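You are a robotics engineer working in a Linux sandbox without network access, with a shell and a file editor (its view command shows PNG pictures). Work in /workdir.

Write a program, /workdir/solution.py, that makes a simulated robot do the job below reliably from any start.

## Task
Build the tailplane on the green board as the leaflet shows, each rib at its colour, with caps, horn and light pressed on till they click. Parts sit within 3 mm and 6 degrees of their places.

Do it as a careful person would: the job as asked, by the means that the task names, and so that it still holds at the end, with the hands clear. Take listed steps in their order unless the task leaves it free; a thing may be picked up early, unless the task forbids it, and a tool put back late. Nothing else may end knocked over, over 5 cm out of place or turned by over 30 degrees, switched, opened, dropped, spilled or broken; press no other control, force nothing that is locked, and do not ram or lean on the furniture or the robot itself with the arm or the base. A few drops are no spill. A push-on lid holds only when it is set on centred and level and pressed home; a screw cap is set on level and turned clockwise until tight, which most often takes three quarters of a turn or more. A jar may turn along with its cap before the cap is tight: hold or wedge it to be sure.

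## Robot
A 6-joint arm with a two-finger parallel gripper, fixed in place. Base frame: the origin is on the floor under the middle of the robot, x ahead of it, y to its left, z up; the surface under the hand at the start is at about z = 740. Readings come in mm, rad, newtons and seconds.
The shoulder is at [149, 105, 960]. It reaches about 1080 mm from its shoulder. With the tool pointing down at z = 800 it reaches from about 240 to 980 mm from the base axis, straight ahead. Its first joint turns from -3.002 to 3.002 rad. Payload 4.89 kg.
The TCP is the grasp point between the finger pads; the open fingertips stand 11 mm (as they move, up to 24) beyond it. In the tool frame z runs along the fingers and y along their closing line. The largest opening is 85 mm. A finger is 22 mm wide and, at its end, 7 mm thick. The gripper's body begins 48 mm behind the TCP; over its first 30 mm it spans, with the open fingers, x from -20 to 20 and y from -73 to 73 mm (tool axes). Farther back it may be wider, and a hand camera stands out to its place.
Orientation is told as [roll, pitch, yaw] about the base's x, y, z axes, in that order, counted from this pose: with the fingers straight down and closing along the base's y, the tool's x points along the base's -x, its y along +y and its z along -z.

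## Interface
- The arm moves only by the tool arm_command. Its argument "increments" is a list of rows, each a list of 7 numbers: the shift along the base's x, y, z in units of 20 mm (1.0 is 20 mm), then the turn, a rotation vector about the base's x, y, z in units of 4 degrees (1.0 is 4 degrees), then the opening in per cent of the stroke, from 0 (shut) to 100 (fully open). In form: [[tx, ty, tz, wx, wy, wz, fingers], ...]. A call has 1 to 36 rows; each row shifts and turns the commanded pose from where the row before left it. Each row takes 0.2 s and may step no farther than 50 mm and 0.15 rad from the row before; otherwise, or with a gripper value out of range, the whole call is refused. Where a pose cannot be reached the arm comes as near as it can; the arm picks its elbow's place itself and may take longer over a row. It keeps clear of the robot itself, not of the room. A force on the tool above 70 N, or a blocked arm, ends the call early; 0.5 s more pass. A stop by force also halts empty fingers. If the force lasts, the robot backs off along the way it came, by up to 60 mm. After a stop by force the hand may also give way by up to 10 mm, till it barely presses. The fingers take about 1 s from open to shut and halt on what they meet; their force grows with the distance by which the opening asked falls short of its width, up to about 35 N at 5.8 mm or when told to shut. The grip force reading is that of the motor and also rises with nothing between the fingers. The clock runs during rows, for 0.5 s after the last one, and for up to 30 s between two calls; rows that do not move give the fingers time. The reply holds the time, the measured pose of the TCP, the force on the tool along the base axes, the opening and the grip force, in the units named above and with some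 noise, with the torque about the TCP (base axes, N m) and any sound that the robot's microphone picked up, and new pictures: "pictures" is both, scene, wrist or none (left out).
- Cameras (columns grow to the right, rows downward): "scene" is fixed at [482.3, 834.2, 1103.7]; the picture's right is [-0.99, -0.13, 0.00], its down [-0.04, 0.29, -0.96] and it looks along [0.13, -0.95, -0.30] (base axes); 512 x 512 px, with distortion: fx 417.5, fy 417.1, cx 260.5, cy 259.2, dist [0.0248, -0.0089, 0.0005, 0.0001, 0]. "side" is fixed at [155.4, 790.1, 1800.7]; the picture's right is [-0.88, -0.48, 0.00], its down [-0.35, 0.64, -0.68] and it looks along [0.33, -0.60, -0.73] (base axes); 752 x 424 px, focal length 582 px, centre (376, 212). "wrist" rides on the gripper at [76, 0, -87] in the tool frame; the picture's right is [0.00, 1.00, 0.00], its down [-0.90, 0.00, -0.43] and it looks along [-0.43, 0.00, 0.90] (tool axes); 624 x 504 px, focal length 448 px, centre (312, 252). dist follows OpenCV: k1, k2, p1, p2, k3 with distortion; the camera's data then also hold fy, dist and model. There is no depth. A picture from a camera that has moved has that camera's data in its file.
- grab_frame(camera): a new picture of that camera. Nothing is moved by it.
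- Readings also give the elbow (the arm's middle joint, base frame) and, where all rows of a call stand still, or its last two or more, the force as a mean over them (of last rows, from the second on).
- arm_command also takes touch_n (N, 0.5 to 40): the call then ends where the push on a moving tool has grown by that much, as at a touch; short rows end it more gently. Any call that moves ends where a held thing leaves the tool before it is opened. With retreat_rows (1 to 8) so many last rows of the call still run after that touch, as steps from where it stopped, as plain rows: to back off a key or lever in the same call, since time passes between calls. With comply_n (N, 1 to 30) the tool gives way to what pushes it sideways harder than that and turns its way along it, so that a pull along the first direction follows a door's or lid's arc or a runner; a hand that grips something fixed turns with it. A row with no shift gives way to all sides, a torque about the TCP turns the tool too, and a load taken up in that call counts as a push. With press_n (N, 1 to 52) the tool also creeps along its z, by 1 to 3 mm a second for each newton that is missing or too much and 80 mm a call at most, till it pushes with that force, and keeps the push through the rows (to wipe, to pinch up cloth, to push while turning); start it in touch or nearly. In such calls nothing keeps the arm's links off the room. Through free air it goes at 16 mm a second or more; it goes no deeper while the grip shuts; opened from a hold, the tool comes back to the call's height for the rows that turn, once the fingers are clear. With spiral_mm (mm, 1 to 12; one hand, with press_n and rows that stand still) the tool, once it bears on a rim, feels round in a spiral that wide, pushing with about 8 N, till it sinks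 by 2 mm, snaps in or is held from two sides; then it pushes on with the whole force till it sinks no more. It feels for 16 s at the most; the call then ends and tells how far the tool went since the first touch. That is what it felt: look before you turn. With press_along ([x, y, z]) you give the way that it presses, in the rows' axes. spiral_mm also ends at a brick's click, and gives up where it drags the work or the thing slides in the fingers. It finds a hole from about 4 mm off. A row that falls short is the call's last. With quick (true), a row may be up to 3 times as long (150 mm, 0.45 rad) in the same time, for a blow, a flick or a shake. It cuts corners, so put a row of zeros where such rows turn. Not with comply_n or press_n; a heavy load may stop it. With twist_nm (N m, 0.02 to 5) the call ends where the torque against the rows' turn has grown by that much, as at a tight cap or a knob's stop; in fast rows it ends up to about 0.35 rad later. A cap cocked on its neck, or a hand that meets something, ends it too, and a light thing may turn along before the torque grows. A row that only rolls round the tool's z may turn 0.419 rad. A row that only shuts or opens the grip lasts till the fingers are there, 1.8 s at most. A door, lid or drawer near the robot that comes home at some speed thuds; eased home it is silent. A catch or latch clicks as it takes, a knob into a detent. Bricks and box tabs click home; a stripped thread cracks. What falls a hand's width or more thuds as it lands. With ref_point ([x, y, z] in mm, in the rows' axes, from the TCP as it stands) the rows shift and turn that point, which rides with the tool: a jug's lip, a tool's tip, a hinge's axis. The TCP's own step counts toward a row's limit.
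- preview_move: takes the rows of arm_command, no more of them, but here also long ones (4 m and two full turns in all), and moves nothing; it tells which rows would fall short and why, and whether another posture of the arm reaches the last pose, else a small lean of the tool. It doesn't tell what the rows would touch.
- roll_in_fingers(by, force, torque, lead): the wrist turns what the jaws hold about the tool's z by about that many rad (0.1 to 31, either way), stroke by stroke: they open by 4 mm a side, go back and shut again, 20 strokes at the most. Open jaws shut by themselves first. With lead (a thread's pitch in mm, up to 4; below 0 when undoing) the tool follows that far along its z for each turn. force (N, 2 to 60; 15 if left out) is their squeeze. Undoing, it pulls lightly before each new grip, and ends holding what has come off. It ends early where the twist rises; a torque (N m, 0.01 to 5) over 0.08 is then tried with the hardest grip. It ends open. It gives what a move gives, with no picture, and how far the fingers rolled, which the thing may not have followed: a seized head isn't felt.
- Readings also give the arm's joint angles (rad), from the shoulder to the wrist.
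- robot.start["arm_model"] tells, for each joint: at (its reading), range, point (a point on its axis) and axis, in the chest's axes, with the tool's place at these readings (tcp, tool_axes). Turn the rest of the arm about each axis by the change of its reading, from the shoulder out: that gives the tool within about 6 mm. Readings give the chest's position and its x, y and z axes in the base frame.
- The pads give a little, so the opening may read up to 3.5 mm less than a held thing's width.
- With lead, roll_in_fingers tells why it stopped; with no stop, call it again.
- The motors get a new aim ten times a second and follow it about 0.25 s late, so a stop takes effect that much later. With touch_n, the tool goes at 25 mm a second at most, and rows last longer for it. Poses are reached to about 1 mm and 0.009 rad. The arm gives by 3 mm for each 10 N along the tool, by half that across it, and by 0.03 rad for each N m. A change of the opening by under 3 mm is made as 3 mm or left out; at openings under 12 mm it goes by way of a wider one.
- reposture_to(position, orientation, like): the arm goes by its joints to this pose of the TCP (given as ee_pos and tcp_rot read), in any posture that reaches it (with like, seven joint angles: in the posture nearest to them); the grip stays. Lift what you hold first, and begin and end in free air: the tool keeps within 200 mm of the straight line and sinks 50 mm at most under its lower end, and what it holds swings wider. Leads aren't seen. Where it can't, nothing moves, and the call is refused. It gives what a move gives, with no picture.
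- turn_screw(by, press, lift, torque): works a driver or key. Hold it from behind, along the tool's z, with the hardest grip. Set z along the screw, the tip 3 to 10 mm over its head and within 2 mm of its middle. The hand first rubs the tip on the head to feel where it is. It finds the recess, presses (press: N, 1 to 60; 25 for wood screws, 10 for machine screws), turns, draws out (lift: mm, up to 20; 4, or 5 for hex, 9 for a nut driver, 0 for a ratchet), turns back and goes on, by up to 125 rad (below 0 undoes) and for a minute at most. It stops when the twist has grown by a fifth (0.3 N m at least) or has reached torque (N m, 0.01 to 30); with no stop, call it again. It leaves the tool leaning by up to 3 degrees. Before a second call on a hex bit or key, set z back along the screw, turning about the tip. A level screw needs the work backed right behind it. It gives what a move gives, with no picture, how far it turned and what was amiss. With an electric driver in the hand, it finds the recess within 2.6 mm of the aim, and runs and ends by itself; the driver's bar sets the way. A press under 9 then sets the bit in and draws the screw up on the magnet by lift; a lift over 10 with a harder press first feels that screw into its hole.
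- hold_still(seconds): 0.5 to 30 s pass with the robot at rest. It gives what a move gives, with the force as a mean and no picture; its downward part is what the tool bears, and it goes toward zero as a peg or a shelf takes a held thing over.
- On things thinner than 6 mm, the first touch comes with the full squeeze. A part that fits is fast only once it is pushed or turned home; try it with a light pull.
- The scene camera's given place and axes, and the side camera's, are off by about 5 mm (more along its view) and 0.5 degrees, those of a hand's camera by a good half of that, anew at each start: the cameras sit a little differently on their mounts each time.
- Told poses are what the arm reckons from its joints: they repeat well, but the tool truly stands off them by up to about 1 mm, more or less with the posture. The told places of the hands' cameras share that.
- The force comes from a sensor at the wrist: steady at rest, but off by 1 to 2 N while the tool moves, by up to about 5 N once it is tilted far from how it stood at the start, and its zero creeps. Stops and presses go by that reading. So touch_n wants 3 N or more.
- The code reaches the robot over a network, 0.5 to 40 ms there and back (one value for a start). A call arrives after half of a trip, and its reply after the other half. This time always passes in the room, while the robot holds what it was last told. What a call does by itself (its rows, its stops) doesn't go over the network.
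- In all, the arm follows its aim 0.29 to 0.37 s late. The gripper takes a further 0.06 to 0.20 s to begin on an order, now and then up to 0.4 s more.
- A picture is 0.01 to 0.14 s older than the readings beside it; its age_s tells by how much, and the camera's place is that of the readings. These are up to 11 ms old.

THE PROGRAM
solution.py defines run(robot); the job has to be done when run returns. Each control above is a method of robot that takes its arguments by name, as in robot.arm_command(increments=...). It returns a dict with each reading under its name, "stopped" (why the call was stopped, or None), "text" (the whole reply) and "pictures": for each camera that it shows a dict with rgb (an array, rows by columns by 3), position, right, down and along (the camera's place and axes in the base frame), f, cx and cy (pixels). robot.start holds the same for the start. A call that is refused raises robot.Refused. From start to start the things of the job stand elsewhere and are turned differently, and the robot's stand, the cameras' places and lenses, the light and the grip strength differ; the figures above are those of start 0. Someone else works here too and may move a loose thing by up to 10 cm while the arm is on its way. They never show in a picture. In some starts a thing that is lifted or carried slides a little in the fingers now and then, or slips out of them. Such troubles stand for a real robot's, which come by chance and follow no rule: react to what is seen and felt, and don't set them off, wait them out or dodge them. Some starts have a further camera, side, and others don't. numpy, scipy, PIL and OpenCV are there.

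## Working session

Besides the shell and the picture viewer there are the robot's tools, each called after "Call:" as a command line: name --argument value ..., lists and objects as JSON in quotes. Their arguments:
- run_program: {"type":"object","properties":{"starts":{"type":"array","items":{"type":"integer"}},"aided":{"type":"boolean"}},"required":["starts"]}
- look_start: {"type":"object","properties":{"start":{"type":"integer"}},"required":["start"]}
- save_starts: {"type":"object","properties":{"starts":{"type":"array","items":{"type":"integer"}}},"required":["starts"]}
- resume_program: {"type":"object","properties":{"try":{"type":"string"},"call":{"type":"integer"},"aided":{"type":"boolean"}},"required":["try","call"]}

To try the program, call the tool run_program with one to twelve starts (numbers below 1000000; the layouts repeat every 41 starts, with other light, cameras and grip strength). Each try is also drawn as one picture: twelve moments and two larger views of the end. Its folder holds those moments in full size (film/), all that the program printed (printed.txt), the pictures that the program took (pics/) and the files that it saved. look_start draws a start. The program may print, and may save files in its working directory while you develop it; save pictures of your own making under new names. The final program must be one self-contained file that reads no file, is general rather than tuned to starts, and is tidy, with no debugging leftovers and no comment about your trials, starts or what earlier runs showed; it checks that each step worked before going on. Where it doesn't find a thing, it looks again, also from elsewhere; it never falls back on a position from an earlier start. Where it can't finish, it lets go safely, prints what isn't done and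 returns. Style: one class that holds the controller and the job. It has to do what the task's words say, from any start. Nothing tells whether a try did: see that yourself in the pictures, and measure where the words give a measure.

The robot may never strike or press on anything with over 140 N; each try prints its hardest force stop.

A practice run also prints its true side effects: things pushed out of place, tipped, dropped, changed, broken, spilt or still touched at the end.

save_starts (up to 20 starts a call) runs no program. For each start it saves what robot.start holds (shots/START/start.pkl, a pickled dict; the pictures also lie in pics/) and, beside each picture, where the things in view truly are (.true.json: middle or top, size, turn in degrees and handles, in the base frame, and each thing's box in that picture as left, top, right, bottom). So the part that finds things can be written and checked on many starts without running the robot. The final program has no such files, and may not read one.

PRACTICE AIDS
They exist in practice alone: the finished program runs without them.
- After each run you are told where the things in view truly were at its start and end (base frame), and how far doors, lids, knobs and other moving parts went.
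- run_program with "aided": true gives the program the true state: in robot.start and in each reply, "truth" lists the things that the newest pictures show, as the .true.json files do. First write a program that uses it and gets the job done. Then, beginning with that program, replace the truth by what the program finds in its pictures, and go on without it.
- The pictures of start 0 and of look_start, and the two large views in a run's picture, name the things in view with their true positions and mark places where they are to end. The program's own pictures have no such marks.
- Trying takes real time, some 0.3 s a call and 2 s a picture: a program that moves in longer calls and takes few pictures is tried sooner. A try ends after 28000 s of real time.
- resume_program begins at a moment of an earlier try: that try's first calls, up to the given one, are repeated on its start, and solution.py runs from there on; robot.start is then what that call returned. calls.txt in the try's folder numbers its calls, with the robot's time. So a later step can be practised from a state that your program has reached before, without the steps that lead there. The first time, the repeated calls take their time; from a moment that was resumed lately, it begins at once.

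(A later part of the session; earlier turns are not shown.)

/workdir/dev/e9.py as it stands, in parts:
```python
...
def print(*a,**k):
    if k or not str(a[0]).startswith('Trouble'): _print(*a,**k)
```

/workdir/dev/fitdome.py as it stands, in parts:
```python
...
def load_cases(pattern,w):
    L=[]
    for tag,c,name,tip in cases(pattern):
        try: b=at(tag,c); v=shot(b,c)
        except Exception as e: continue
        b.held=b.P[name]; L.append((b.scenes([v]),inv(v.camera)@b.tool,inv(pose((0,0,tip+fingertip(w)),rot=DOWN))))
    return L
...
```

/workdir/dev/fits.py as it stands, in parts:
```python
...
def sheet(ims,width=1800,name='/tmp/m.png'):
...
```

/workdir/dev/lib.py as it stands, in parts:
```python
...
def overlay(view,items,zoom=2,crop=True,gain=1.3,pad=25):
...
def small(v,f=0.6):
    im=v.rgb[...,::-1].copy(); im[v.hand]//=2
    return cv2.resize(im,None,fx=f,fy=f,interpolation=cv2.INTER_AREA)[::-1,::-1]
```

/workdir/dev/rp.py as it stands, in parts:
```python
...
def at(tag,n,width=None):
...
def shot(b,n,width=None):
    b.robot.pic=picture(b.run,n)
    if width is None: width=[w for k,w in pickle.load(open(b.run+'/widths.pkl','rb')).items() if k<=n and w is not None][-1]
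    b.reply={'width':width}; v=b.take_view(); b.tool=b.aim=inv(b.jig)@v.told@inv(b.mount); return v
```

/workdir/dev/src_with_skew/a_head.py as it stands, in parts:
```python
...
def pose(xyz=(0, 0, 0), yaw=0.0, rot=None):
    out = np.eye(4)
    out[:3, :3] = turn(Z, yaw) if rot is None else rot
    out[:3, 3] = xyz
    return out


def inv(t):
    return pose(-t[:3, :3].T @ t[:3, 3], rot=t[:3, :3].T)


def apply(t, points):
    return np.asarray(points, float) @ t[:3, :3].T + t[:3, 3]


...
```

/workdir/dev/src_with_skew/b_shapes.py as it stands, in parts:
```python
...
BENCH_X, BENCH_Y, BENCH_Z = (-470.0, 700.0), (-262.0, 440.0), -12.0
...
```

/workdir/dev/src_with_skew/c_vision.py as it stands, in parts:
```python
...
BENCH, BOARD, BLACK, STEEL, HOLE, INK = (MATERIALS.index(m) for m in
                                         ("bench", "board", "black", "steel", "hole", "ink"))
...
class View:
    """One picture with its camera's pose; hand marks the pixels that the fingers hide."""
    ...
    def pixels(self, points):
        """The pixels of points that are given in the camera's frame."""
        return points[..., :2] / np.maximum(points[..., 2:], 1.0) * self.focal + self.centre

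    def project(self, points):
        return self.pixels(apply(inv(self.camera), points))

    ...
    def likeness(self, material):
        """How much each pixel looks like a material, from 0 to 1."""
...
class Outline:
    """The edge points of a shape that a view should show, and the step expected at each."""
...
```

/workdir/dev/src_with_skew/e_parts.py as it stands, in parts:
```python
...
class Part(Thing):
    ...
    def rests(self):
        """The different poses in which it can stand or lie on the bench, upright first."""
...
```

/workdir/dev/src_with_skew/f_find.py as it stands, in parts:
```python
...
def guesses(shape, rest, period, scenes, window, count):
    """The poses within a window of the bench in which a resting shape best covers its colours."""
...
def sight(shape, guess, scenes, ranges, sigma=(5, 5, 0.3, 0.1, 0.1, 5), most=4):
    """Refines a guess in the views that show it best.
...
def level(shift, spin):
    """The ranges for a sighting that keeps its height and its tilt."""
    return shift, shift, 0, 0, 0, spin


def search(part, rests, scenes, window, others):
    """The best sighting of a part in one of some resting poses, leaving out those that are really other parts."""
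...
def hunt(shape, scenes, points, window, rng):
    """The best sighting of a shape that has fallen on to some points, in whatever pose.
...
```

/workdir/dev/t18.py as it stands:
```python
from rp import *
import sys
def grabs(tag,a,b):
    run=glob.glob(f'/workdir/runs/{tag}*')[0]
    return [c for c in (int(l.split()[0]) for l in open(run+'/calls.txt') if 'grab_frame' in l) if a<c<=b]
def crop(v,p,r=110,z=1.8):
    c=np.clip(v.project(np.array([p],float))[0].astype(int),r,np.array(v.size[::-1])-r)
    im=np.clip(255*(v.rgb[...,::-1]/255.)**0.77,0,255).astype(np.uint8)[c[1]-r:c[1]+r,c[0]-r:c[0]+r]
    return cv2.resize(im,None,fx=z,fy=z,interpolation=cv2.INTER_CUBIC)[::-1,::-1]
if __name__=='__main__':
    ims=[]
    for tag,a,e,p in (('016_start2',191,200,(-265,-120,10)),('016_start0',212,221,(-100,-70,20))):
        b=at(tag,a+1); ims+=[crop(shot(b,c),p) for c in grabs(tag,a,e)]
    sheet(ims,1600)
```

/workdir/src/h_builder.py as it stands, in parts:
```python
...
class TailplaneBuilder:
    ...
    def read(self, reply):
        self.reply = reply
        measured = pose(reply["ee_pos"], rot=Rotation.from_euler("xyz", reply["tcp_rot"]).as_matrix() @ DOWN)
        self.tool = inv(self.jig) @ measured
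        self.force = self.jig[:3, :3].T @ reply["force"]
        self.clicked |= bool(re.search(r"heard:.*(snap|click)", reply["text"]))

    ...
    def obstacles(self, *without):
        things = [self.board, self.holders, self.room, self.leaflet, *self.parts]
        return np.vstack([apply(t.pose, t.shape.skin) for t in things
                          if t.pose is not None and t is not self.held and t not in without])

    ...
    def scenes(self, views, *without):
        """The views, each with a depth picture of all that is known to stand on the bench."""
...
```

```bash
cd /workdir/dev; cat ../src/f_find.py | sed -n '1,75p;150,325p'
```

```text
# ---------------------------------------------------------------- finding things

def grey_gains(colours):
    """Gains that make the nearly grey ones among some colours grey."""
    colours = np.vstack([colours[np.linalg.norm(tones(colours)[:, 1:], axis=1) < 0.25], [[128] * 3]]) + 1.0
    return 1 / np.median(colours / colours.mean(1, keepdims=True), axis=0)


def bench_colours(view):
    x, y, _ = np.moveaxis(view.ground(BENCH_Z), -1, 0)
    return view.rgb[(np.abs(x) < 450) & (y > -245) & (y < 170) & ((np.abs(x) > 220) | (y < -125)) & ~view.hand]


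def spot_board(views, shoulder):
    """The likeliest pose of the board within the arm's reach, and how much of it looks green."""
    cell = 6.0
    xs, ys = (at + np.arange(-1200, 1201, cell) for at in shoulder[:2])
    total, weights = np.zeros((len(ys), len(xs))), 1e-9
    for view in views:
        _, redness, warmth = np.moveaxis(view.tones, -1, 0)
        green = ramp(-redness, 0.08, 0.16) * ramp(warmth, -0.3, -0.15)
        flat, weight = view.flatten(np.float32(green), xs, ys, 0.0)
        total, weights = total + flat * (weight > 0), weights + (weight > 0)
    evidence = np.float32(total / weights - 0.3 * (weights > 0.5))
    within = np.abs(np.hypot(xs - shoulder[0], ys[:, None] - shoulder[1]) - 700) < 300
    best = (-np.inf, None)
    for yaw in range(0, 180, 3):
        stamp = np.zeros((91, 91), np.uint8)
        corners = np.array(oblong((-205, 205), (-117, 117))) @ turn(Z, yaw)[:2, :2].T / cell + 45
        cv2.fillPoly(stamp, [np.round(corners * 16).astype(np.int32)], 1, shift=4)
        ring = cv2.dilate(stamp, np.ones((7, 7))) - stamp
        score = within * cv2.filter2D(evidence, -1, np.float32(stamp - 1.0 * ring) / stamp.sum(),
                                      borderType=cv2.BORDER_CONSTANT)
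        row, col = np.unravel_index(score.argmax(), score.shape)
        if score[row, col] > best[0]:
            best = score[row, col], pose((xs[col], ys[row], 0), yaw)
    score, found = best
    if apply(inv(found), shoulder)[1] > 0:
        found = found @ pose(yaw=180)
    return found, score / 0.7


def stamp(shape, place, size, cell):
    """The materials of a shape as seen from straight above, round the origin."""
    image = np.full((size, size), BENCH, np.uint8)
    faces = [(apply(place, corners), material) for corners, normal, material in shape.faces
             if normal @ place[2, :3] > 0.05]
    for corners, material in sorted(faces, key=lambda face: face[0][:, 2].max()):
        outline = np.round((corners[:, :2] / cell + size // 2) * 16).astype(np.int32)
        cv2.fillPoly(image, [outline], material, shift=4)
    return image


def guesses(shape, rest, period, scenes, window, count):
    """The poses within a window of the bench in which a resting shape best covers its colours."""
    cell = 2.0
    xs, ys = (np.arange(*limits, cell) for limits in window)
    rest = shifted(rest, -apply(rest, shape.middle) * (1, 1, 0))
    skin = apply(rest, shape.skin)
    radius = np.hypot(*skin[:, :2].T).max()
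    size = 2 * int(radius / cell) + 11
    shares = np.bincount(stamp(shape, rest, size, cell).ravel(), minlength=len(MATERIALS))
    shares[BENCH] = 0
    evidence = {}
    for material in np.flatnonzero(shares > 0.1 * shares.sum()):
        flats = [view.flatten(view.likeness(MATERIALS[material]) * (canvas.material <= BOARD), xs, ys,
                              min(np.percentile(skin[:, 2], 70), skin[:, 2].min() + 30))
                 for view, canvas in scenes]
        evidence[material] = sum(f * w for f, w in flats) / (sum(w for _, w in flats) + 1e-3)
    best, best_yaw = np.zeros((2, len(ys), len(xs)), np.float32)
    for yaw in np.arange(0, period, 3 if radius > 100 else 6 if radius > 30 else 15):
        image = stamp(shape, pose(yaw=yaw) @ rest, size, cell)
        body = np.uint8(image != BENCH)
        ring = cv2.dilate(body, np.ones((9, 9))) - cv2.dilate(body, np.ones((3, 3)))
        score = sum(cv2.filter2D(seen, -1, np.float32((image == m) / body.sum() - 0.7 * ring / ring.sum()),
            sightings += [sight(part.shape, pivot @ pose(yaw=flip) @ inv(pivot) @ guess, scenes,
                                level(5 + 0.03 * length, 0 if period < 90 else 3 + 300 / length)) for flip in flips]
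    tree = KDTree(np.vstack([apply(other.pose, other.shape.skin) for other in others] + [-1e3 * Z]))
    return max((s for s in sightings if np.mean(tree.query(apply(s.pose, part.shape.skin[::5]), distance_upper_bound=2)[0] < 2) < 0.4),
               key=lambda s: s.merit, default=Sighting(None))


RELIEF_CELL = 0.5


def height_map(points, low, high):
    """The height of the bench, or of the points on it, in a grid between two corners."""
    size = np.ceil((high - low)[:2] / RELIEF_CELL).astype(int)
    cells = np.round((points - low)[:, :2] / RELIEF_CELL).astype(int)
    inside = np.all((cells >= 0) & (cells < size), axis=1)
    heights = np.full(size, BENCH_Z, np.float32)
    np.maximum.at(heights, tuple(cells[inside].T), points[inside, 2].astype(np.float32))
    return cv2.morphologyEx(heights, cv2.MORPH_CLOSE, np.ones((9, 9)))


class Clues:
    """What one view shows of a shape's colours and of edges that nothing known explains."""

    def __init__(self, shape, view, canvas):
        self.view, self.camera = view, np.float32(inv(view.camera))
        self.nearness = np.where(view.hand, np.float32(1), canvas.nearness)
        x, y, _ = np.moveaxis(view.ground(BENCH_Z + 15), -1, 0)
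        on_bench = (x > BENCH_X[0] - 20) & (x < BENCH_X[1]) & (y > BENCH_Y[0] - 25) & (y < BENCH_Y[1])
        materials = {face[2] for face in shape.faces} - {STEEL, HOLE, INK}
        likes = [(view.likeness(MATERIALS[m]) * on_bench, np.uint8(canvas.material == m)) for m in materials]
        like = np.max([grown(like, 1) for like, _ in likes], 0)
        new = np.max([grown(like * (1 - grown(known, 3)), 2) for like, known in likes], 0)
        self.colour = np.float32(0.8 * new + 1.4 * np.minimum(1.5 * like, 1) - 1.2)
        slopes = np.array(view.slopes(1)) * np.float32([1, 2, 2])
        steepest = np.square(slopes).sum(0).argmax(-1)[None, ..., None]
        gx, gy = np.take_along_axis(slopes, steepest, -1)[..., 0]
        edges = (cv2.Canny(np.int16(1000 * gx), np.int16(1000 * gy), 50, 110, L2gradient=True) > 0) & ~view.hand
        drawn = np.float32(canvas.material + 16.0 * canvas.owner + 0.02 * canvas.light)
        edges &= (grown(drawn, 2) + grown(-drawn, 2) < 0.9) & (grown(like, 3) > 0.3)
        slant = np.degrees(np.arctan2(gx, -gy))
        others = (np.uint8(~edges | (np.abs(wrap(2 * (slant - angle))) > 45)) for angle in np.arange(0, 180, 15))
        self.distances = np.array([cv2.convertScaleAbs(np.minimum(cv2.distanceTransform(other, cv2.DIST_L2, 3), 25), alpha=10)
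                                   for other in others])

    def look_up(self, x, y, z):
        """The pixel numbers of points in the camera's frame, and whether the view can show them."""
        view, depth = self.view, np.maximum(z, 20)
        col, row = (np.int32(a / depth * np.float32(f) + np.float32(c + 0.5))
                    for a, f, c in zip((x, y), view.focal, view.centre))
        within = (col >= 0) & (col < view.size[1]) & (row >= 0) & (row < view.size[0]) & (z > 20)
        cells = (row * view.size[1] + col) * within
        return cells, within & (self.nearness.take(cells) * (z - 3) < 1)

    def edge_fit(self, shape, ids, rots, origins, slack):
        """For many poses, how much of some edge points lies on edges, and how much could."""
        rots = self.camera[:3, :3] @ rots
        origins = np.float32(apply(self.camera, origins))
        points, tangents = np.float32(shape.points[ids]), np.float32(shape.tangents[ids])
        x, y, z = (rots[:, i] @ points.T + origins[:, i:i + 1] for i in range(3))
        tx, ty, tz = (rots[:, i] @ tangents.T for i in range(3))
        eyes = -np.einsum("pij,pi->pj", rots, origins)
        one, two = (eyes @ np.float32(n[ids].T) > np.sum(n[ids] * points, 1) for n in (shape.side1, shape.side2))
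        cells, seen = self.look_up(x, y, z)
        dx, dy = (t - tz * at / np.maximum(z, 20) for t, at in ((tx, x), (ty, y)))
        weights = (np.float32(one != two) + np.float32(0.3 * shape.sharp[ids]) * (one & two)) * np.hypot(dx, dy) * seen
        bins = np.int32(np.arctan2(dy, dx) * np.float32(12 / np.pi) + np.float32(24.5)) % 12
        fit = np.maximum(1 - self.distances.take(bins * self.nearness.size + cells) / np.float32(10 * slack), 0)
        return np.c_[(weights * fit).sum(1), weights.sum(1)]


def grown(image, pixels):
    return cv2.dilate(image, np.ones((2 * pixels + 1,) * 2))


def novelty(clues, low, size, cell):
    """A grid that is high where the views agree on a shape's colours."""
    def agreement(numbers):
        points = np.float32(low[:, None] + cell * np.array(np.unravel_index(numbers, size)))
        total, views = np.zeros((2, len(numbers)), np.float32)
        for clue in clues:
            cells, seen = clue.look_up(*(clue.camera[:3, :3] @ points + clue.camera[:3, 3:]))
            total += seen * clue.colour.take(cells)
            views += seen
        return total / (views + 1)

    return in_batches(agreement, 100000, range(size.prod())).reshape(size)


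def hunt(shape, scenes, points, window, rng):
    """The best sighting of a shape that has fallen on to some points, in whatever pose.

    Random poses are let down till they touch; those that best fit colours and edges are varied further.
    """
    cell = 2.0 if shape.length < 100 else 3.0
    low, high = np.array([*window, (BENCH_Z, 100)], float).T
    size = np.ceil((high - low) / cell).astype(int)
    clues = [Clues(shape, *scene) for scene in scenes]
    fine = novelty(clues, low, size, cell)
    coarse = gaussian_filter(np.maximum(fine, 0), min(5, 0.1 * shape.length) / cell)
    seeds = low + cell * np.argwhere((coarse > 0.25 * coarse.max()) & (fine > 0.15))
    if not len(seeds):
        return Sighting(None)
    floor = cv2.erode(height_map(points, low, high), np.ones((5, 5)))
    telling = shape.lengths * np.where(shape.sharp, 1, 0.5)
    ids = rng.choice(len(telling), min(int(110 + 0.4 * shape.length), len(telling)), False, telling / telling.sum())
    marks = np.float32(shape.points[ids] - shape.middle)
    levers = np.sqrt(np.square(marks).mean(0).sum() - np.square(marks).mean(0))

    def let_down(rots, spots):
        x, y, z = np.moveaxis(rots @ marks.T, 1, 0)
        x, y = x + np.float32(spots[:, :1] - low[0]), y + np.float32(spots[:, 1:2] - low[1])
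        under = floor.take(np.ravel_multi_index([np.int32(a / RELIEF_CELL) for a in (x, y)], floor.shape, "clip"))
        heights = (under - z).max(1)
        cells = np.ravel_multi_index([np.int32(a / cell + 0.5) for a in (x, y, z + heights[:, None] - BENCH_Z)],
                                     size, "clip")
        return np.c_[heights, fine.take(cells).mean(1), coarse.take(cells).mean(1)]

    def edge_scores(rots, spots, slack):
        fit, most = sum(clue.edge_fit(shape, ids, rots, spots - rots @ shape.middle, slack) for clue in clues).T
        return fit / (most + 0.3 * len(ids))

    count = 40000
    rolls = np.where(rng.random(count) < 0.5, rng.uniform(0, 360, count), 90 * rng.integers(4, size=count))
    pitches = rng.normal(0, 3500 / shape.length, count) * rng.random(count)
    rots = Rotation.from_euler("xyz", np.c_[rolls, pitches, rng.uniform(0, 360, count)], degrees=True)
    spots = rng.choice(seeds, count) + rots.apply(X) * rng.normal(0, 0.12 * shape.length, (count, 1))
    for sharpness in np.linspace(0, 1, 20):
        matrices = np.float32(rots.as_matrix())
        spots[:, 2], sharp, blurred = in_batches(let_down, 1000, matrices, spots).T
        scores = 0.4 * (sharpness * sharp + 2 * (1 - sharpness) * blurred) - 0.001 * spots[:, 2]
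        good = np.argsort(-scores)[:6000]
        scores[good] += in_batches(functools.partial(edge_scores, slack=12 - 9 * sharpness), 500,
                                   matrices[good], spots[good])
        order = np.argsort(-scores)
        places = np.round(spots[order, :2] / (10 + 0.1 * shape.length))
        best = order[np.sort(np.unique(np.c_[places, np.round(1.5 * matrices[order].reshape(-1, 9))],
                                       axis=0, return_index=True)[1])[:250]]
        found = [pose(spots[i], rot=matrices[i]) @ pose(-shape.middle) for i in best]
        parents = np.repeat(best, 32)
        steps = np.exp(rng.uniform(-1, 2.5 - sharpness, (len(parents), 1))) * (np.arange(len(parents)) % 32 > 0)[:, None]
        quarters = rng.integers(1, 4, steps.shape) * (rng.random(steps.shape) < 0.15) * (steps > 0)
        flips = np.pi / 2 * quarters * np.eye(3)[rng.integers(3, size=len(parents))]
        swings = 0.5 * steps / levers * rng.normal(size=flips.shape)
        rots = rots[parents] * Rotation.from_rotvec(flips) * Rotation.from_rotvec(swings)
        spots = np.clip(spots[parents] + 0.7 * steps * rng.normal(size=flips.shape), low, high)
    distinct = []
    for guess in found:
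        if len(distinct) < 10 and all(np.percentile(tree.query(apply(guess, marks + shape.middle))[0], 92) > 2.2
                                      for _, tree in distinct):
            distinct.append((guess, KDTree(apply(guess, shape.skin))))
    swing = np.minimum(np.degrees(2.5 / levers), 15)
    return max((sight(shape, guess, scenes, (3, 3, 3, swing[0], *[min(swing[1:])] * 2), (3, 3, 2, 8, 4, 6))
                for guess, _ in distinct), key=lambda s: s.merit)


def steadied(part, seen, scenes):
    """A sighting, or the nearest one with the tilt of a resting pose if that fits about as well."""
    if seen.pose is None:
        return seen
    place = part.righted(seen.pose)
    up = part.nearest_rest(place)[2, :3]
    pivot = pose(apply(place, part.shape.middle))
    guess = pivot @ pose(rot=Rotation.align_vectors([Z], [place[:3, :3] @ up])[0].as_matrix()) @ inv(pivot) @ place
    rested = sight(part.shape, guess, scenes, (2, 2, 2, 0, 0, 500 / part.shape.length), (3, 3, 2, 0.1, 0.1, 15))
    return rested if rested.merit > 0.93 * seen.merit else seen


def spot_leaflet(shape, scenes):
    """The leaflet behind the board, found by the white margin along its lower edge."""
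    margin = Shape().box((-210, 210), (-4, 4), (0, 1), "white").done()
    found = guesses(margin, pose(Z * BENCH_Z), 180, scenes, (BENCH_X, (125, BENCH_Y[1])), 2)
    found = [g @ pose(yaw=0 if g[0, 0] > 0 else 180) @ pose(-7 * Y) for g in found]
    return max((sight(shape, g, scenes, level(14, 3), most=5) for g in found),
               key=lambda s: s.support, default=Sighting(None))
```

```bash
cd /workdir/dev; cat > /tmp/t.py <<'E'
from fitdome import *
from scipy.ndimage import map_coordinates
def silhouette(sc,cam,loc,h):
    v=sc[0][0]; T=cam@loc; c=v.pixels(apply(T,[[0,0,h/2]]))[0]; g=cv2.cvtColor(v.rgb,cv2.COLOR_RGB2GRAY).astype(float); pts=[]
    for a in np.radians(np.r_[np.arange(-42,43,4),180+np.arange(-42,43,4)]):
        d=np.array([np.sin(a),np.cos(a)]); r=np.arange(22,46,0.25); P=c+r[:,None]*d; s=map_coordinates(g,P.T[::-1],order=1)
        k=np.argmax(s[6:]-s[:-6])+3
        if s[min(k+8,len(s)-1)]-s[max(k-8,0)]>55:
            mid=(s[min(k+10,len(s)-1)]+s[max(k-10,0)])/2; j=max(k-10,0)+np.argmax(s[max(k-10,0):]>mid); pts.append((d,P[j]-0.125*d))
    return c,pts
L=load_cases('cap',15.8); D=[(sc[0][0],cam@loc,*silhouette(sc,cam,loc,15)) for sc,cam,loc in L]
D=[d for d in D if sum(p[0][1]>0 for p in d[3])>9 and sum(p[0][1]<0 for p in d[3])>9]; print(len(D))
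ang=np.radians(np.arange(0,360,6))
def resid(q):
    r,h,crown,flat=q[:4]; out=[]
    arc=np.radians(np.arange(0,91,7.5)); prof=[(r,0)]+[(flat+(r-flat)*np.cos(a),h-crown+crown*np.sin(a)) for a in arc]
    P=np.array([(a*np.cos(t),a*np.sin(t),z) for a,z in prof for t in ang])
    for i,(v,T,c,pts) in enumerate(D):
        px=v.pixels(apply(T,P+(-q[4+2*i],q[5+2*i],0))); eq=ConvexHull(px).equations
        out.append(np.array([(eq@np.r_[p,1]).max() for _,p in pts]))
    return np.r_[np.concatenate(out),0.3*q[4:]]
for fix in (None,13,14,15,16):
    f=lambda q: np.r_[resid(q),0 if fix is None else 50*(q[1]-fix)]
    s=least_squares(f,np.r_[7.9,15,6,1,np.zeros(2*len(D))],loss='soft_l1',f_scale=0.4,max_nfev=25)
    print(fix,s.x[:4],'cost %.1f'%s.cost,'x',np.median(s.x[4::2]).round(2),np.std(s.x[4::2]).round(2))
E
time PYTHONPATH=.:$PYTHONPATH python /tmp/t.py
cat > /tmp/t2.py <<'E'
from t18 import *
ims=[]
for tag,a,e in (('026_start16',340,349),('026_start27',435,444)):
    b=at(tag,a+1); ims+=[crop(shot(b,c),(100,-88,33),45,4) for c in grabs(tag,a,e)]
sheet(ims,1500)
E
PYTHONPATH=.:$PYTHONPATH python /tmp/t2.py
```

```text
19
None [ 7.75 14.23  4.31  2.38] cost 213.8 x 0.85 0.49
13 [ 7.73 13.    2.73  4.93] cost 214.1 x 0.87 0.49
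14 [ 7.74 14.    3.99  2.89] cost 213.8 x 0.85 0.49
15 [ 7.76 15.    5.37  0.94] cost 214.1 x 0.83 0.49
16 [ 7.75 16.    6.16 -2.76] cost 214.0 x 0.85 0.49
real	1m4.550s
user	1m12.773s
sys	0m0.324s
```

View /tmp/m.png

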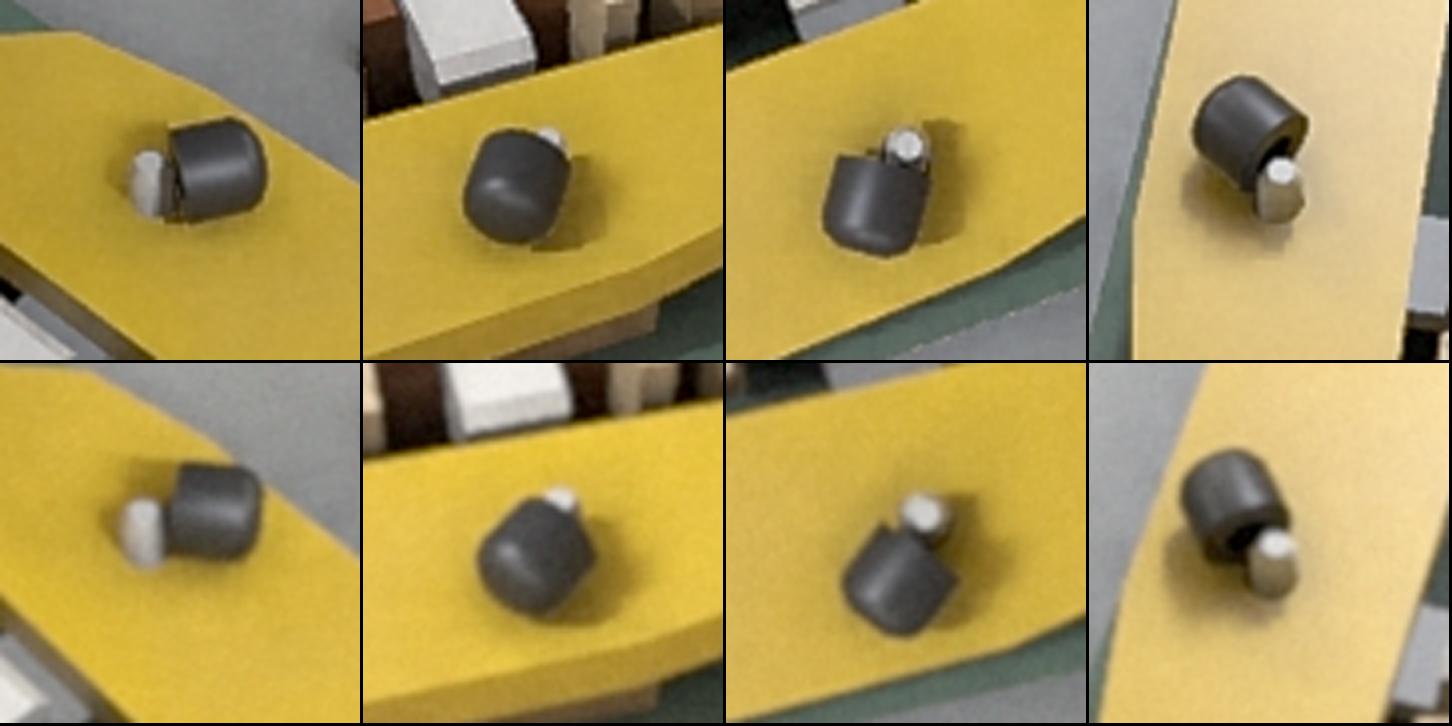

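```bash
cd /workdir/dev; sed -n '84,150p' ../src/f_find.py; sed -n '/^def tones/,/^class Canvas/p' ../src/c_vision.py | head -130; sed -n '/^def colour_share/,$p' ../src/c_vision.py
```

```text
    return found


@dataclass
class Sighting:
    """A pose of a shape with the shares of its edges and colours that the pictures bear out."""
    pose: np.ndarray
    support: float = 0.0
    colour: float = 0.0

    @property
    def merit(self):
        return self.support * np.sqrt(self.colour)


def colour_share(outlines):
    """How well the worst matched of a shape's main materials shows where it should."""
    seen = {}
    for outline in outlines:
        canvas, view = outline.canvas, outline.view
        own = (canvas.owner == SELF) & ~view.hand
        for material in set(np.unique(canvas.material[own])) - {BOARD, STEEL, HOLE}:
            inner = cv2.erode(np.uint8(own & (canvas.material == material)), np.ones((2, 2))) > 0
            seen.setdefault(material, []).append(view.likeness(MATERIALS[material])[inner])
    seen = [np.concatenate(values) for values in seen.values()]
    return min([min(1.0, values.mean() / 0.6) for values in seen if len(values) > 20], default=0.0)


def sight(shape, guess, scenes, ranges, sigma=(5, 5, 0.3, 0.1, 0.1, 5), most=4):
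    """Refines a guess in the views that show it best.

    ranges and sigma go with shifts along, across and up, and turns about these three.
    """
    marks = apply(guess, shape.points[::max(1, len(shape.points) // 60)])
    worth = np.array([sample(np.float32(~view.hand), view.project(marks)[None])[0]
                      / np.linalg.norm(view.camera[:3, 3] - marks, axis=1) for view, _ in scenes])
    chosen = []
    while len(chosen) < most and worth.max(initial=0) > 1e-4:
        chosen.append(worth.sum(1).argmax())
        worth[:, worth[chosen[-1]] > 0] *= 0.3
        worth[chosen[-1]] = 0
    scenes = [scenes[i] for i in chosen]
    if not scenes:
        return Sighting(guess)
    long_side = guess[:3, 0] if abs(guess[2, 0]) < 0.7 else guess[:3, 2]
    pivot = pose(apply(guess, shape.middle), heading(long_side))
    local = inv(pivot) @ guess
    match = align(shape, scenes, lambda x, view: inv(view.camera) @ pivot @ twist(x) @ local, sigma,
                  {key: size for key, size in enumerate(ranges) if size})
    return Sighting(pivot @ twist(match.x) @ local, match.support, colour_share(match.outlines))


def level(shift, spin):
    """The ranges for a sighting that keeps its height and its tilt."""
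    return shift, shift, 0, 0, 0, spin


def search(part, rests, scenes, window, others):
    """The best sighting of a part in one of some resting poses, leaving out those that are really other parts."""
    length, sightings = part.shape.length, []
    for rest in rests:
        period = 360 / len(part.turns) if rest[2, 2] > 0.9 else 360
        for guess in guesses(part.shape, rest, period, scenes, window, 3):
            guess = shifted(guess, -Z * BENCH_Z * np.all(np.abs(apply(guess, part.shape.middle)[:2]) < BOARD_HALF))
            pivot = pose(apply(guess, part.shape.middle))
            flips = (0, 180) if period == 360 else (0,)
            sightings += [sight(part.shape, pivot @ pose(yaw=flip) @ inv(pivot) @ guess, scenes,
def tones(rgb):
    """Log brightness and two colour differences that shading leaves nearly unchanged."""
    r, g, b = np.moveaxis(np.asarray(rgb, np.float32), -1, 0)
    level = (r + g + b) / 3 + 12
    return np.stack([np.log(level), (r - g) / level, ((r + g) / 2 - b) / level], -1)


TONES = tones(list(PAINT.values()))
BENCH, BOARD, BLACK, STEEL, HOLE, INK = (MATERIALS.index(m) for m in
                                         ("bench", "board", "black", "steel", "hole", "ink"))
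NOBODY, HAND, SELF = -1, -2, -3
# Hue, its tolerance, and the least and greatest saturation of the coloured materials.
HUES = {"wood": (61, 5, 0.24, 0.8), "orange": (52, 3, 0.45, 1.0), "brown": (44, 4.5, 0.36, 1.0),
        "yellow": (74, 5, 0.55, 2), "red": (26, 8, 0.5, 2), "green": (160, 15, 0.33, 2),
        "blue": (253, 15, 0.25, 2)}


class Canvas:
```

```bash
cd /workdir/dev; sed -n '/^class View/,/^def align/p' ../src/c_vision.py; cat > /tmp/t.py <<'E'
from t18 import *
ims=[]
for tag,a,e in (('026_start16',340,349),('026_start27',435,444)):
    b=at(tag,a+1); p=b.P['tip cap']; V=[shot(b,c) for c in grabs(tag,a,e)]; S=b.scenes(V,p)
    s=hunt(p.shape,S,b.obstacles(p),[(-40,240),(-220,40)],b.rng); print(tag,'%.2f %.2f'%(s.support,s.colour),apply(s.pose,p.shape.middle),s.pose[:3,2])
    for v,c in S:
        l=v.likeness('black'); w=View.__new__(View); w.__dict__.update(v.__dict__); w.rgb=np.uint8(np.repeat(l[...,None],3,2)*255)
        ims.append(crop(w,(100,-88,33),45,2))
        ims.append(overlay(v,[Outline(v,p.shape,inv(v.camera)@s.pose,c,300)],3,pad=30))
sheet(ims,1500)
E
PYTHONPATH=.:$PYTHONPATH python /tmp/t.py
```

```text
class View:
    """One picture with its camera's pose; hand marks the pixels that the fingers hide."""

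    def __init__(self, picture):
        self.rgb = picture["rgb"]
        self.size = self.rgb.shape[:2]
        self.focal = np.array([picture["f"], picture.get("fy", picture["f"])])
        self.centre = np.array([picture["cx"], picture["cy"]]) - 0.5
        self.xs = ((np.arange(self.size[1]) - self.centre[0]) / self.focal[0]).astype(np.float32)
        self.ys = ((np.arange(self.size[0]) - self.centre[1]) / self.focal[1]).astype(np.float32)
        if picture.get("dist") is not None:
            matrix = np.array([[self.focal[0], 0, self.centre[0]],
                               [0, self.focal[1], self.centre[1]], [0, 0, 1]])
            self.rgb = cv2.undistort(np.ascontiguousarray(self.rgb), matrix,
                                     np.asarray(picture["dist"], float))
        axes = np.array([picture[k] for k in ("right", "down", "along")], float).T
        self.told = pose(picture["position"], rot=Rotation.from_matrix(axes).as_matrix())
        self.camera = self.told
        self.hand = np.zeros(self.size, bool)
        self.balance(np.ones(3))

    def balance(self, gains):
        self.gains, self._likeness = np.float32(gains), {}
        View.slopes.cache_clear()

    @property
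    def tones(self):
        return tones(self.rgb * self.gains)

    def pixels(self, points):
        """The pixels of points that are given in the camera's frame."""
        return points[..., :2] / np.maximum(points[..., 2:], 1.0) * self.focal + self.centre

    def project(self, points):
        return self.pixels(apply(inv(self.camera), points))

    def flatten(self, image, xs, ys, height):
        """An image of this view laid on a level plane, and how well each cell is seen."""
        right, away, up, origin = np.float32(inv(self.camera)[:3].T)
        points = np.float32(xs)[:, None] * right + np.float32(ys)[:, None, None] * away + np.float32(height * up + origin)
        pixels = self.pixels(points)
        distance = np.linalg.norm(points, axis=-1)
        steepness = (self.camera[2, 3] - height) / distance
        seen = (sample(np.float32(~self.hand), pixels) > 0.99) & (points[..., 2] > 20)
        return sample(image, pixels), np.float32(seen * steepness ** 6 * (400 / distance) ** 2)

    def ground(self, height):
        """Where the ray of each pixel meets a level plane."""
        rays = np.dstack([*np.meshgrid(self.xs, self.ys), np.ones(self.size)]) @ self.camera[:3, :3].T
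        steps = (height - self.camera[2, 3]) / np.minimum(rays[..., 2:], -1e-3)
        return self.camera[:3, 3] + rays * steps

    def likeness(self, material):
        """How much each pixel looks like a material, from 0 to 1."""
        if material not in self._likeness:
            level, redness, warmth = np.moveaxis(cv2.blur(self.tones, (2, 2)), -1, 0)
            saturation = np.hypot(redness, warmth)
            if material in HUES:
                hue, tolerance, least, most = HUES[material]
                off = np.abs(wrap(np.degrees(np.arctan2(warmth, redness)) - hue))
                like = (ramp(off, 1.7 * tolerance, tolerance) * ramp(saturation, 0.75 * least, least)
                        * ramp(saturation, 1.25 * most, most))
            else:
                on_board = np.all(np.abs(self.ground(0)[..., :2]) < BOARD_HALF, axis=-1)
                grey = (saturation < 0.12) & ~self.hand & ~on_board
                usual = np.median(np.r_[level[grey], np.log(130)])
                bare = np.float32(grey & (level > usual - 0.5) & (level < usual + 0.3))
                total, share = (cv2.blur(a, (81, 81)) for a in (bare * level, bare))
                lighter = level - (total + 0.05 * usual) / (share + 0.05)
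                limits = {"white": (0.1 - 0.35 * on_board, 0.3 - 0.35 * on_board), "black": (-0.2, -0.7), "ink": (0.45, 0.2)}[material]
                like = ramp(saturation, 0.3, 0.18) * ramp(lighter, *limits)
            self._likeness[material] = np.uint8(np.rint(255 * like * ~self.hand))
        return self._likeness[material] / np.float32(255)

    def slopes(self, scale):
        """The tones' gradients along the columns and rows, as heights of steps, at every so many pixels."""
        blurred = cv2.GaussianBlur(self.tones, (0, 0), 0.7 * scale)
        gain = 1.75 * np.hypot(0.7 * scale, 0.9) / 8
        return [cv2.Sobel(blurred, cv2.CV_32F, *d, scale=gain)[::scale, ::scale].copy() for d in ((1, 0), (0, 1))]


def sample(image, pixels, border=0):
    maps = pixels.astype(np.float32)
    return cv2.remap(image, maps[..., 0], maps[..., 1], cv2.INTER_LINEAR, borderValue=border)


def ramp(value, zero, one):
    return np.clip((value - zero) / (one - zero), 0, 1)


class Outline:
    """The edge points of a shape that a view should show, and the step expected at each."""

    def __init__(self, view, shape, place, backdrop, most=500):
        self.view = view
        self.canvas = canvas = Canvas(view, backdrop).draw(shape, place, SELF)
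        points = apply(place, shape.points)
        rays = unit(points)
        facing = [np.einsum("ij,ij->i", n @ place[:3, :3].T, rays) for n in (shape.side1, shape.side2)]
        rim = (facing[0] < 0) != (facing[1] < 0)
        crease = shape.sharp & (np.maximum(*facing) < 0)
        pixels = view.pixels(points)
        within = np.all((pixels > 5) & (pixels < np.array(view.size[::-1]) - 6), axis=1)
        ids = np.flatnonzero((rim | crease) & within & (points[:, 2] > 20))
        col, row = np.round(pixels[ids]).astype(int).T
        farthest = cv2.erode(canvas.nearness, np.ones((3, 3)))[row, col]
        ids = ids[(farthest * (points[ids, 2] - 0.6) < 1) & ~view.hand[row, col]]
        along = view.pixels(points[ids] + 0.5 * shape.tangents[ids] @ place[:3, :3].T) - pixels[ids]
        extent = 2 * np.linalg.norm(along, axis=1) * shape.lengths[ids]
        if len(ids) > most:
            keep = np.random.default_rng(0).choice(len(ids), most, replace=False)
            ids, along, extent = ids[keep], along[keep], extent[keep] * len(ids) / most
        self.points = shape.points[ids]
        self.pixels = pixels[ids]
        self.along = unit(along)
        self.across = self.along[:, ::-1] * (1, -1)
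        sides = [tuple(np.round(self.pixels + s * self.across).astype(int).T[::-1]) for s in (2.0, -2.0)]
        ahead, behind = (canvas.material[side] for side in sides)
        shading = canvas.light[sides[0]] - canvas.light[sides[1]]
        shaded = (ahead == behind) & (np.abs(shading) > 40)
        step = TONES[ahead] - TONES[behind]
        strength = np.linalg.norm(step[:, 1:], axis=1)
        self.coloured = ramp(strength, 0.1, 0.25) * (ahead != HOLE) * (behind != HOLE)
        self.colour_step = unit(step[:, 1:])
        dark = np.isin(ahead, (BLACK, HOLE)) != np.isin(behind, (BLACK, HOLE))
        self.bright_step = np.sign(step[:, 0]) * dark + np.sign(shading) * shaded
        self.distinct = (ahead != behind)
        self.weights = np.minimum(extent, 30) * np.select([self.distinct, shaded], [1.0, 0.6], 0.2)

    def response(self, offsets, scale):
        """How much the picture looks like each edge at the given offsets from it."""
        gx, gy = (sample(g, (self.pixels[:, None] + offsets) / scale) for g in self.view.slopes(scale))
        slope = gx * self.across[:, None, :1] + gy * self.across[:, None, 1:]
        colour = np.maximum(np.einsum("ijk,ik->ij", slope[..., 1:], self.colour_step), 0)
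        sign = self.bright_step[:, None]
        bright = np.where(sign == 0, np.abs(slope[..., 0]), np.maximum(slope[..., 0] * sign, 0))
        share = self.coloured[:, None]
        return share * colour * 2.0 + (1 - 0.8 * share) * bright

    def measure(self, reach):
        """The offset of the likeliest edge across each point, and how strong that edge is."""
        steps = np.arange(-reach - 0.5, reach + 0.51, 0.5)
        line = steps[None, :, None] * self.across[:, None]
        profile = np.mean([self.response(line + s * self.along[:, None], 1) for s in (-1, 0, 1)], 0)
        left, mid, right = profile[:, :-2], profile[:, 1:-1], profile[:, 2:]
        peaks = (mid >= left) & (mid > right)
        merit = peaks * mid / (mid + 0.15) * np.exp(-0.5 * (steps[1:-1] / (0.6 * reach)) ** 2)
        best = np.arange(len(profile)), merit.argmax(1)
        bend = np.minimum(left[best] - 2 * mid[best] + right[best], -1e-6)
        fine = np.clip(0.5 * (left[best] - right[best]) / bend, -1, 1)
        return steps[1:-1][best[1]] + 0.5 * fine, ramp(mid[best], 0.02, 0.12) * peaks[best]


@dataclass
class Match:
    """Fitted parameters, their uncertainty, and the share of the edges that the pictures bear out."""
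    x: np.ndarray
    spread: np.ndarray
    support: float
    extent: float
    outlines: list


def align(shape, scenes, place, sigma, search=None, start=None, rounds=3):
026_start16 0.29 1.00 [156.35 -71.68   8.82] [ 0.95 -0.02 -0.32]
026_start27 0.20 1.00 [166.97 -70.51   8.56] [ 0.9   0.24 -0.36]
```

View /tmp/m.png

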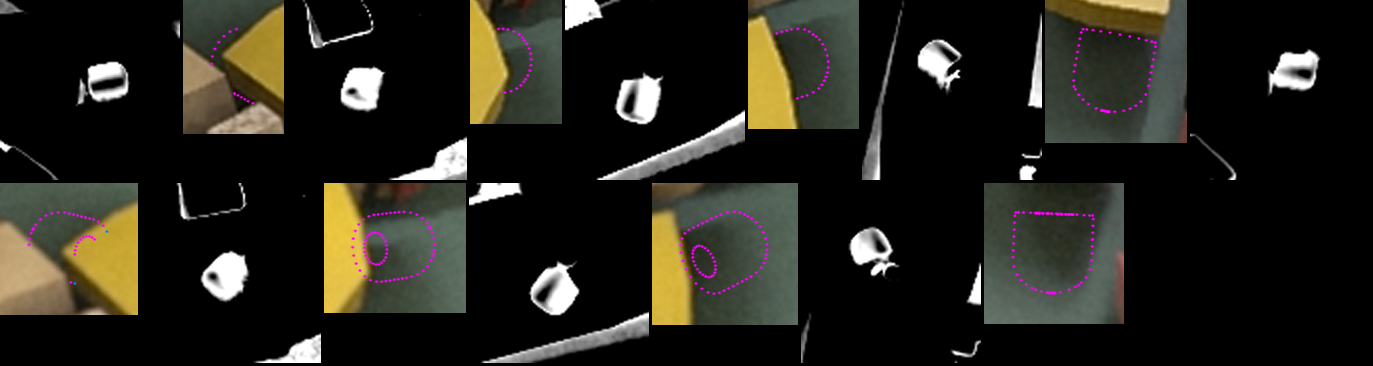

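```bash
cd /workdir/dev; cat > /tmp/t.py <<'E'
from t18 import *
np.set_printoptions(precision=2)
pc=lambda a:np.percentile(a,[5,25,50,75,95])
for tag in ('026_start16','026_start27','026_start22','026_start10','025_start18','025_start20','025_start21','023_start13','023_start15'):
    log=open(glob.glob(f'/workdir/runs/{tag}*')[0]+'/log.txt').read()
    n=int(re.search(r'== (?:front|rear) stringer \(after #(\d+)|#(\d+) locate tip cap +0\.[23]',log).group(0).split('#')[1].split()[0])
    b=at(tag,n); cs=grabs(tag,0,n)[-4:]; caps=[];board=[]
    for c in cs:
        v=shot(b,c); (_,cv),=b.scenes([v]); t=cv2.blur(v.tones,(2,2)); l=v.likeness('black')
        er=lambda m,k:cv2.erode(np.uint8(m),np.ones((k,k)))>0
        caps.append(t[er(cv.material==BLACK,5)&~v.hand]); board.append(t[er(cv.material==BOARD,7)&(l>0.5)])
    caps,board=np.vstack(caps),np.vstack(board)
    print(tag,'cap L',pc(caps[:,0])[[0,2,4]],'r',pc(caps[:,1]),'w',pc(caps[:,2])[[0,2,4]],'\n   board',len(board),'L',pc(board[:,0])[[0,2,4]],'r',pc(board[:,1]),'w',pc(board[:,2])[[0,2,4]])
ims=[]
b=at('026_start17',29); print([(p.name,apply(p.pose,p.shape.middle).round()) for p in b.parts if p.step in(7,10) and p.pose is not None])
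for c in grabs('026_start17',0,29)[-7:-3]+grabs('026_start17',307,325)[2:4]: ims.append(small(shot(b,c),0.75))
sheet(ims,1500)
E
PYTHONPATH=.:$PYTHONPATH python /tmp/t.py; grep "#29 locate" ../runs/026_start17/log.txt | tail -9 | cut -c1-100
```

```text
026_start16 cap L [3.51 3.85 4.71] r [-0.01  0.02  0.06  0.17  0.24] w [-0.04  0.1   0.65] 
   board 55599 L [3.21 3.88 4.32] r [-0.18 -0.15 -0.12 -0.1  -0.03] w [0.01 0.09 0.21]
026_start27 cap L [3.56 3.88 4.81] r [-0.01  0.02  0.06  0.16  0.28] w [-0.04  0.1   0.73] 
   board 58188 L [3.39 4.04 4.51] r [-0.19 -0.15 -0.13 -0.1  -0.03] w [0.01 0.08 0.21]
026_start22 cap L [3.44 4.   5.09] r [0.   0.03 0.09 0.23 0.28] w [-0.02  0.19  0.97] 
   board 81930 L [2.89 3.9  4.33] r [-0.19 -0.16 -0.14 -0.11 -0.02] w [0.02 0.07 0.21]
026_start10 cap L [3.56 4.12 5.22] r [0.   0.04 0.13 0.25 0.3 ] w [-0.02  0.29  0.92] 
   board 88093 L [3.35 4.12 4.53] r [-0.19 -0.16 -0.13 -0.11 -0.04] w [0.01 0.07 0.21]
025_start18 cap L [3.68 4.23 5.39] r [0.   0.04 0.11 0.25 0.27] w [-0.03  0.21  0.96] 
   board 83646 L [3.48 4.17 4.56] r [-0.19 -0.16 -0.13 -0.11 -0.04] w [0.01 0.07 0.21]
025_start20 cap L [3.47 4.01 5.27] r [0.01 0.04 0.1  0.26 0.32] w [-0.02  0.2   0.97] 
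   board 86026 L [2.99 3.99 4.38] r [-0.19 -0.16 -0.13 -0.11 -0.02] w [0.02 0.08 0.21]
025_start21 cap L [3.71 4.27 5.35] r [-0.01  0.03  0.09  0.23  0.28] w [-0.04  0.17  0.95] 
   board 86198 L [3.28 4.11 4.52] r [-0.2  -0.17 -0.14 -0.11 -0.03] w [0.   0.06 0.2 ]
023_start13 cap L [3.55 4.17 5.07] r [0.01 0.05 0.16 0.25 0.27] w [-0.01  0.39  0.94] 
   board 101368 L [3.29 4.04 4.45] r [-0.2  -0.17 -0.14 -0.11 -0.06] w [0.02 0.08 0.2 ]
023_start15 cap L [3.58 4.14 5.26] r [-0.    0.03  0.09  0.24  0.3 ] w [-0.04  0.17  0.96] 
   board 80353 L [3.21 4.02 4.43] r [-0.19 -0.16 -0.14 -0.1  -0.02] w [0.01 0.07 0.21]
[('root cap', array([ 250., -147.,   -4.])), ('tip cap', array([-421., -119.,   -4.])), ('light', array([ 464., -217.,   -2.])), ('horn', array([ 352., -211.,   14.]))]
   #29 locate elevator          0.80 [477. -29.  -6.] up [0.0, -0.0, 1.0] yaw 113 3s
   #29 locate root cap          0.83 [ 250. -147.   -4.] up [0.0, -0.0, 1.0] yaw 0 1s
   #29 locate tip cap           0.42 [-421. -119.   -4.] up [-0.0, -0.0, 1.0] yaw -0 3s
   #29 locate front stringer    0.71 [257.  85.  -7.] up [0.0, 0.0, 1.0] yaw 88 2s
   #29 locate rear stringer     0.66 [225.  33.  -7.] up [0.0, -0.0, 1.0] yaw 90 2s
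   #29 locate leading edge rod  0.62 [367. -44.  -6.] up [0.0, -0.0, 1.0] yaw 89 2s
   #29 locate light             0.74 [ 464. -217.   -2.] up [0.0, -0.0, 1.0] yaw -0 1s
   #29 locate horn              0.65 [ 352. -211.   14.] up [0.0, 0.0, 1.0] yaw 90 0s
   #29 locate root block        0.75 [-337.   66.    5.] up [-0.0, -0.0, 1.0] yaw 84 2s
```

View /tmp/m.png

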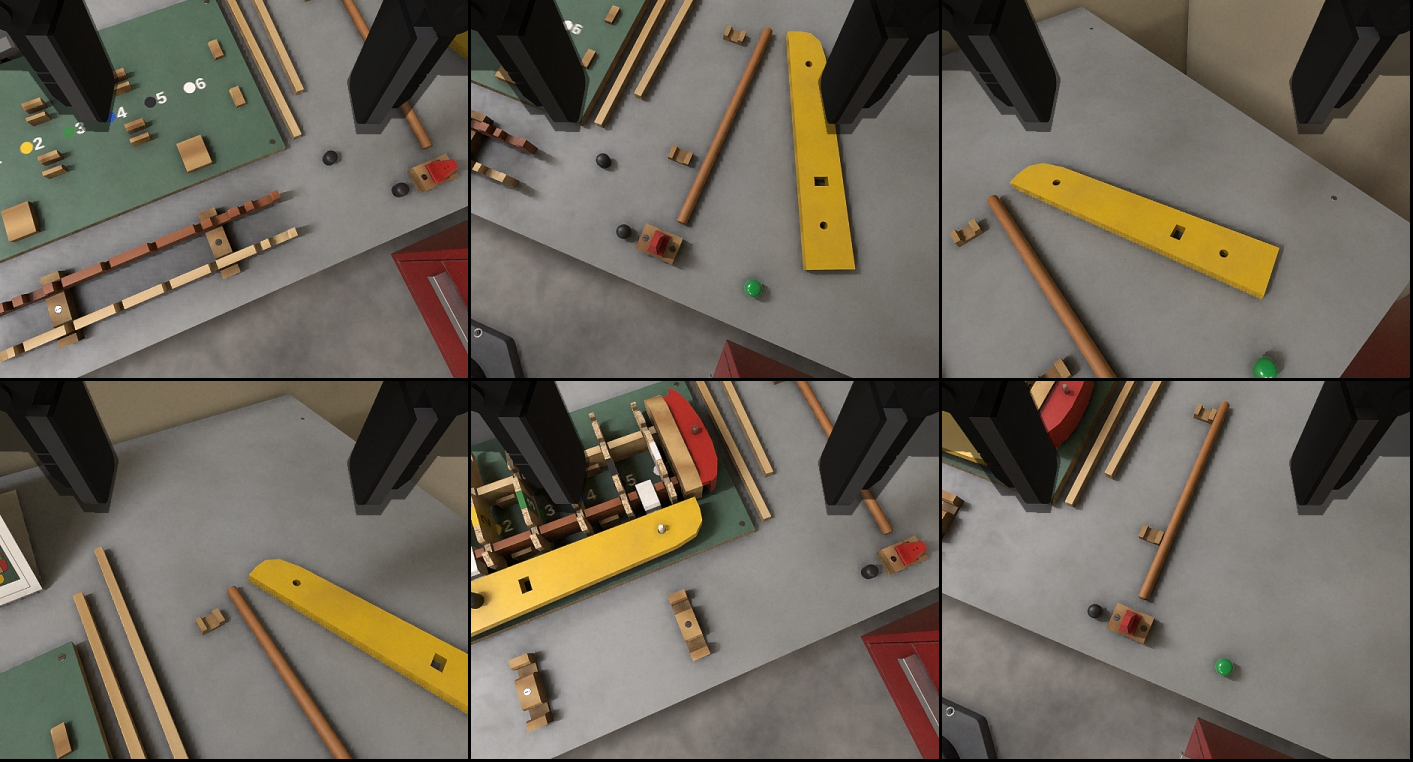

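```bash
cd /workdir/dev; sed -n '73,85p' ../src/f_find.py; cat reg.py; cat > /tmp/t.py <<'E'
from t18 import *
ims=[]
for tag,a,e in (('026_start17',0,29),('026_start17',307,325)):
    b=at(tag,e); p=b.P['tip cap']; V=[shot(b,c) for c in grabs(tag,a,e)]; S=b.scenes(V,p)
    for g in guesses(p.shape,p.rests[0],30,S,(BENCH_X,BENCH_Y),12):
        s=sight(p.shape,g,S,level(5.5,0)); print(g[:2,3],'%.2f %.2f'%(s.support,s.colour),end='; ')
    s=sight(p.shape,pose((318,-212,-12)),S,level(8,0)); print('\n true',s.pose[:3,3],s.support,s.colour)
    for v,c in S:
        q=v.project(np.array([[318,-212,-4.]]))[0]
        if 0<q[0]<624 and 0<q[1]<504:
            l=v.likeness('black'); w=View.__new__(View); w.__dict__.update(v.__dict__); w.rgb=np.uint8(np.dstack([l,l*(c.material<=BOARD),c.material>BOARD])*255)
            ims+=[crop(v,(318,-212,-4),45,2),crop(w,(318,-212,-4),45,2)]
sheet(ims,1500)
E
PYTHONPATH=.:$PYTHONPATH python /tmp/t.py
```

```text
        body = np.uint8(image != BENCH)
        ring = cv2.dilate(body, np.ones((9, 9))) - cv2.dilate(body, np.ones((3, 3)))
        score = sum(cv2.filter2D(seen, -1, np.float32((image == m) / body.sum() - 0.7 * ring / ring.sum()),
                                 borderType=cv2.BORDER_CONSTANT) for m, seen in evidence.items())
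        best_yaw[score > best] = yaw
        best = np.maximum(best, score)
    found, floor = [], max(0.1, 0.5 * best.max())
    while len(found) < count and best.max() > floor:
        row, col = np.unravel_index(best.argmax(), best.shape)
        found.append(pose((xs[col], ys[row], 0), best_yaw[row, col]) @ rest)
        cv2.circle(best, (int(col), int(row)), int(np.clip(0.2 * radius, 12, 40) / cell), 0, -1)
    return found

from t18 import *
for tag in sys.argv[1:]:
    b=at(tag,29); old=[p.pose for p in b.parts]
    views=[shot(b,c,85) for c in grabs(tag,0,29)]
    for p in b.parts: p.pose=None
    t=time.time(); s=spot_leaflet(b.leaflet.shape,b.scenes(views)[:0]+[(v,Canvas(v).draw(b.board.shape,inv(v.camera),0)) for v in views])
    out=['leaf %.2f %.1f'%(s.support,np.linalg.norm((s.pose-b.leaflet.pose)[:3,3]))]; ms=[]
    for p in sorted(b.parts,key=lambda p:p.name=='root block'):
        m=b.locate(p,views); q=old[b.parts.index(p)]; ms.append(m)
        d=np.inf if p.pose is None or q is None else min(p.shape.distance(p.pose,q@pose(yaw=y)) for y in p.turns)
        if d>1.5 or m<0.5: out.append('%s %.2f d%.1f'%(p.name,m,d))
    print(tag,'mean %.2f'%np.mean(ms),*out,'%.0fs'%(time.time()-t),sep='; ',flush=True)
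[-418. -120.] 0.28 1.00; [-342. -154.] 0.26 0.78; [-304. -154.] 0.35 1.00; [-304. -120.] 0.21 1.00; [ 308. -214.] 0.76 1.00; [-418. -202.] 0.39 1.00; [-344. -120.] 0.26 1.00; [-364.  188.] 0.24 1.00; [-266. -120.] 0.33 1.00; [202. 214.] 0.32 1.00; [-326.    4.] 0.36 1.00; [-420. -190.] 0.29 1.00; 
 true [ 308.2  -213.33  -12.01] 0.746672171158912 1.0
[62. 14.] 0.15 1.00; [ 62. -10.] 0.06 1.00; [ 8. 22.] 0.23 1.00; [114.  20.] 0.00 0.00; [112.  -6.] 0.18 1.00; [ 8. -4.] 0.09 1.00; [ 314. -214.] 0.70 1.00; [60.  2.] 0.04 1.00; [-48.  14.] 0.06 1.00; [202. 212.] 0.26 1.00; [-46.  -8.] 0.04 1.00; [6. 8.] 0.08 1.00; 
 true [ 318.21 -214.84  -11.99] 0.37370943957784797 1.0
```

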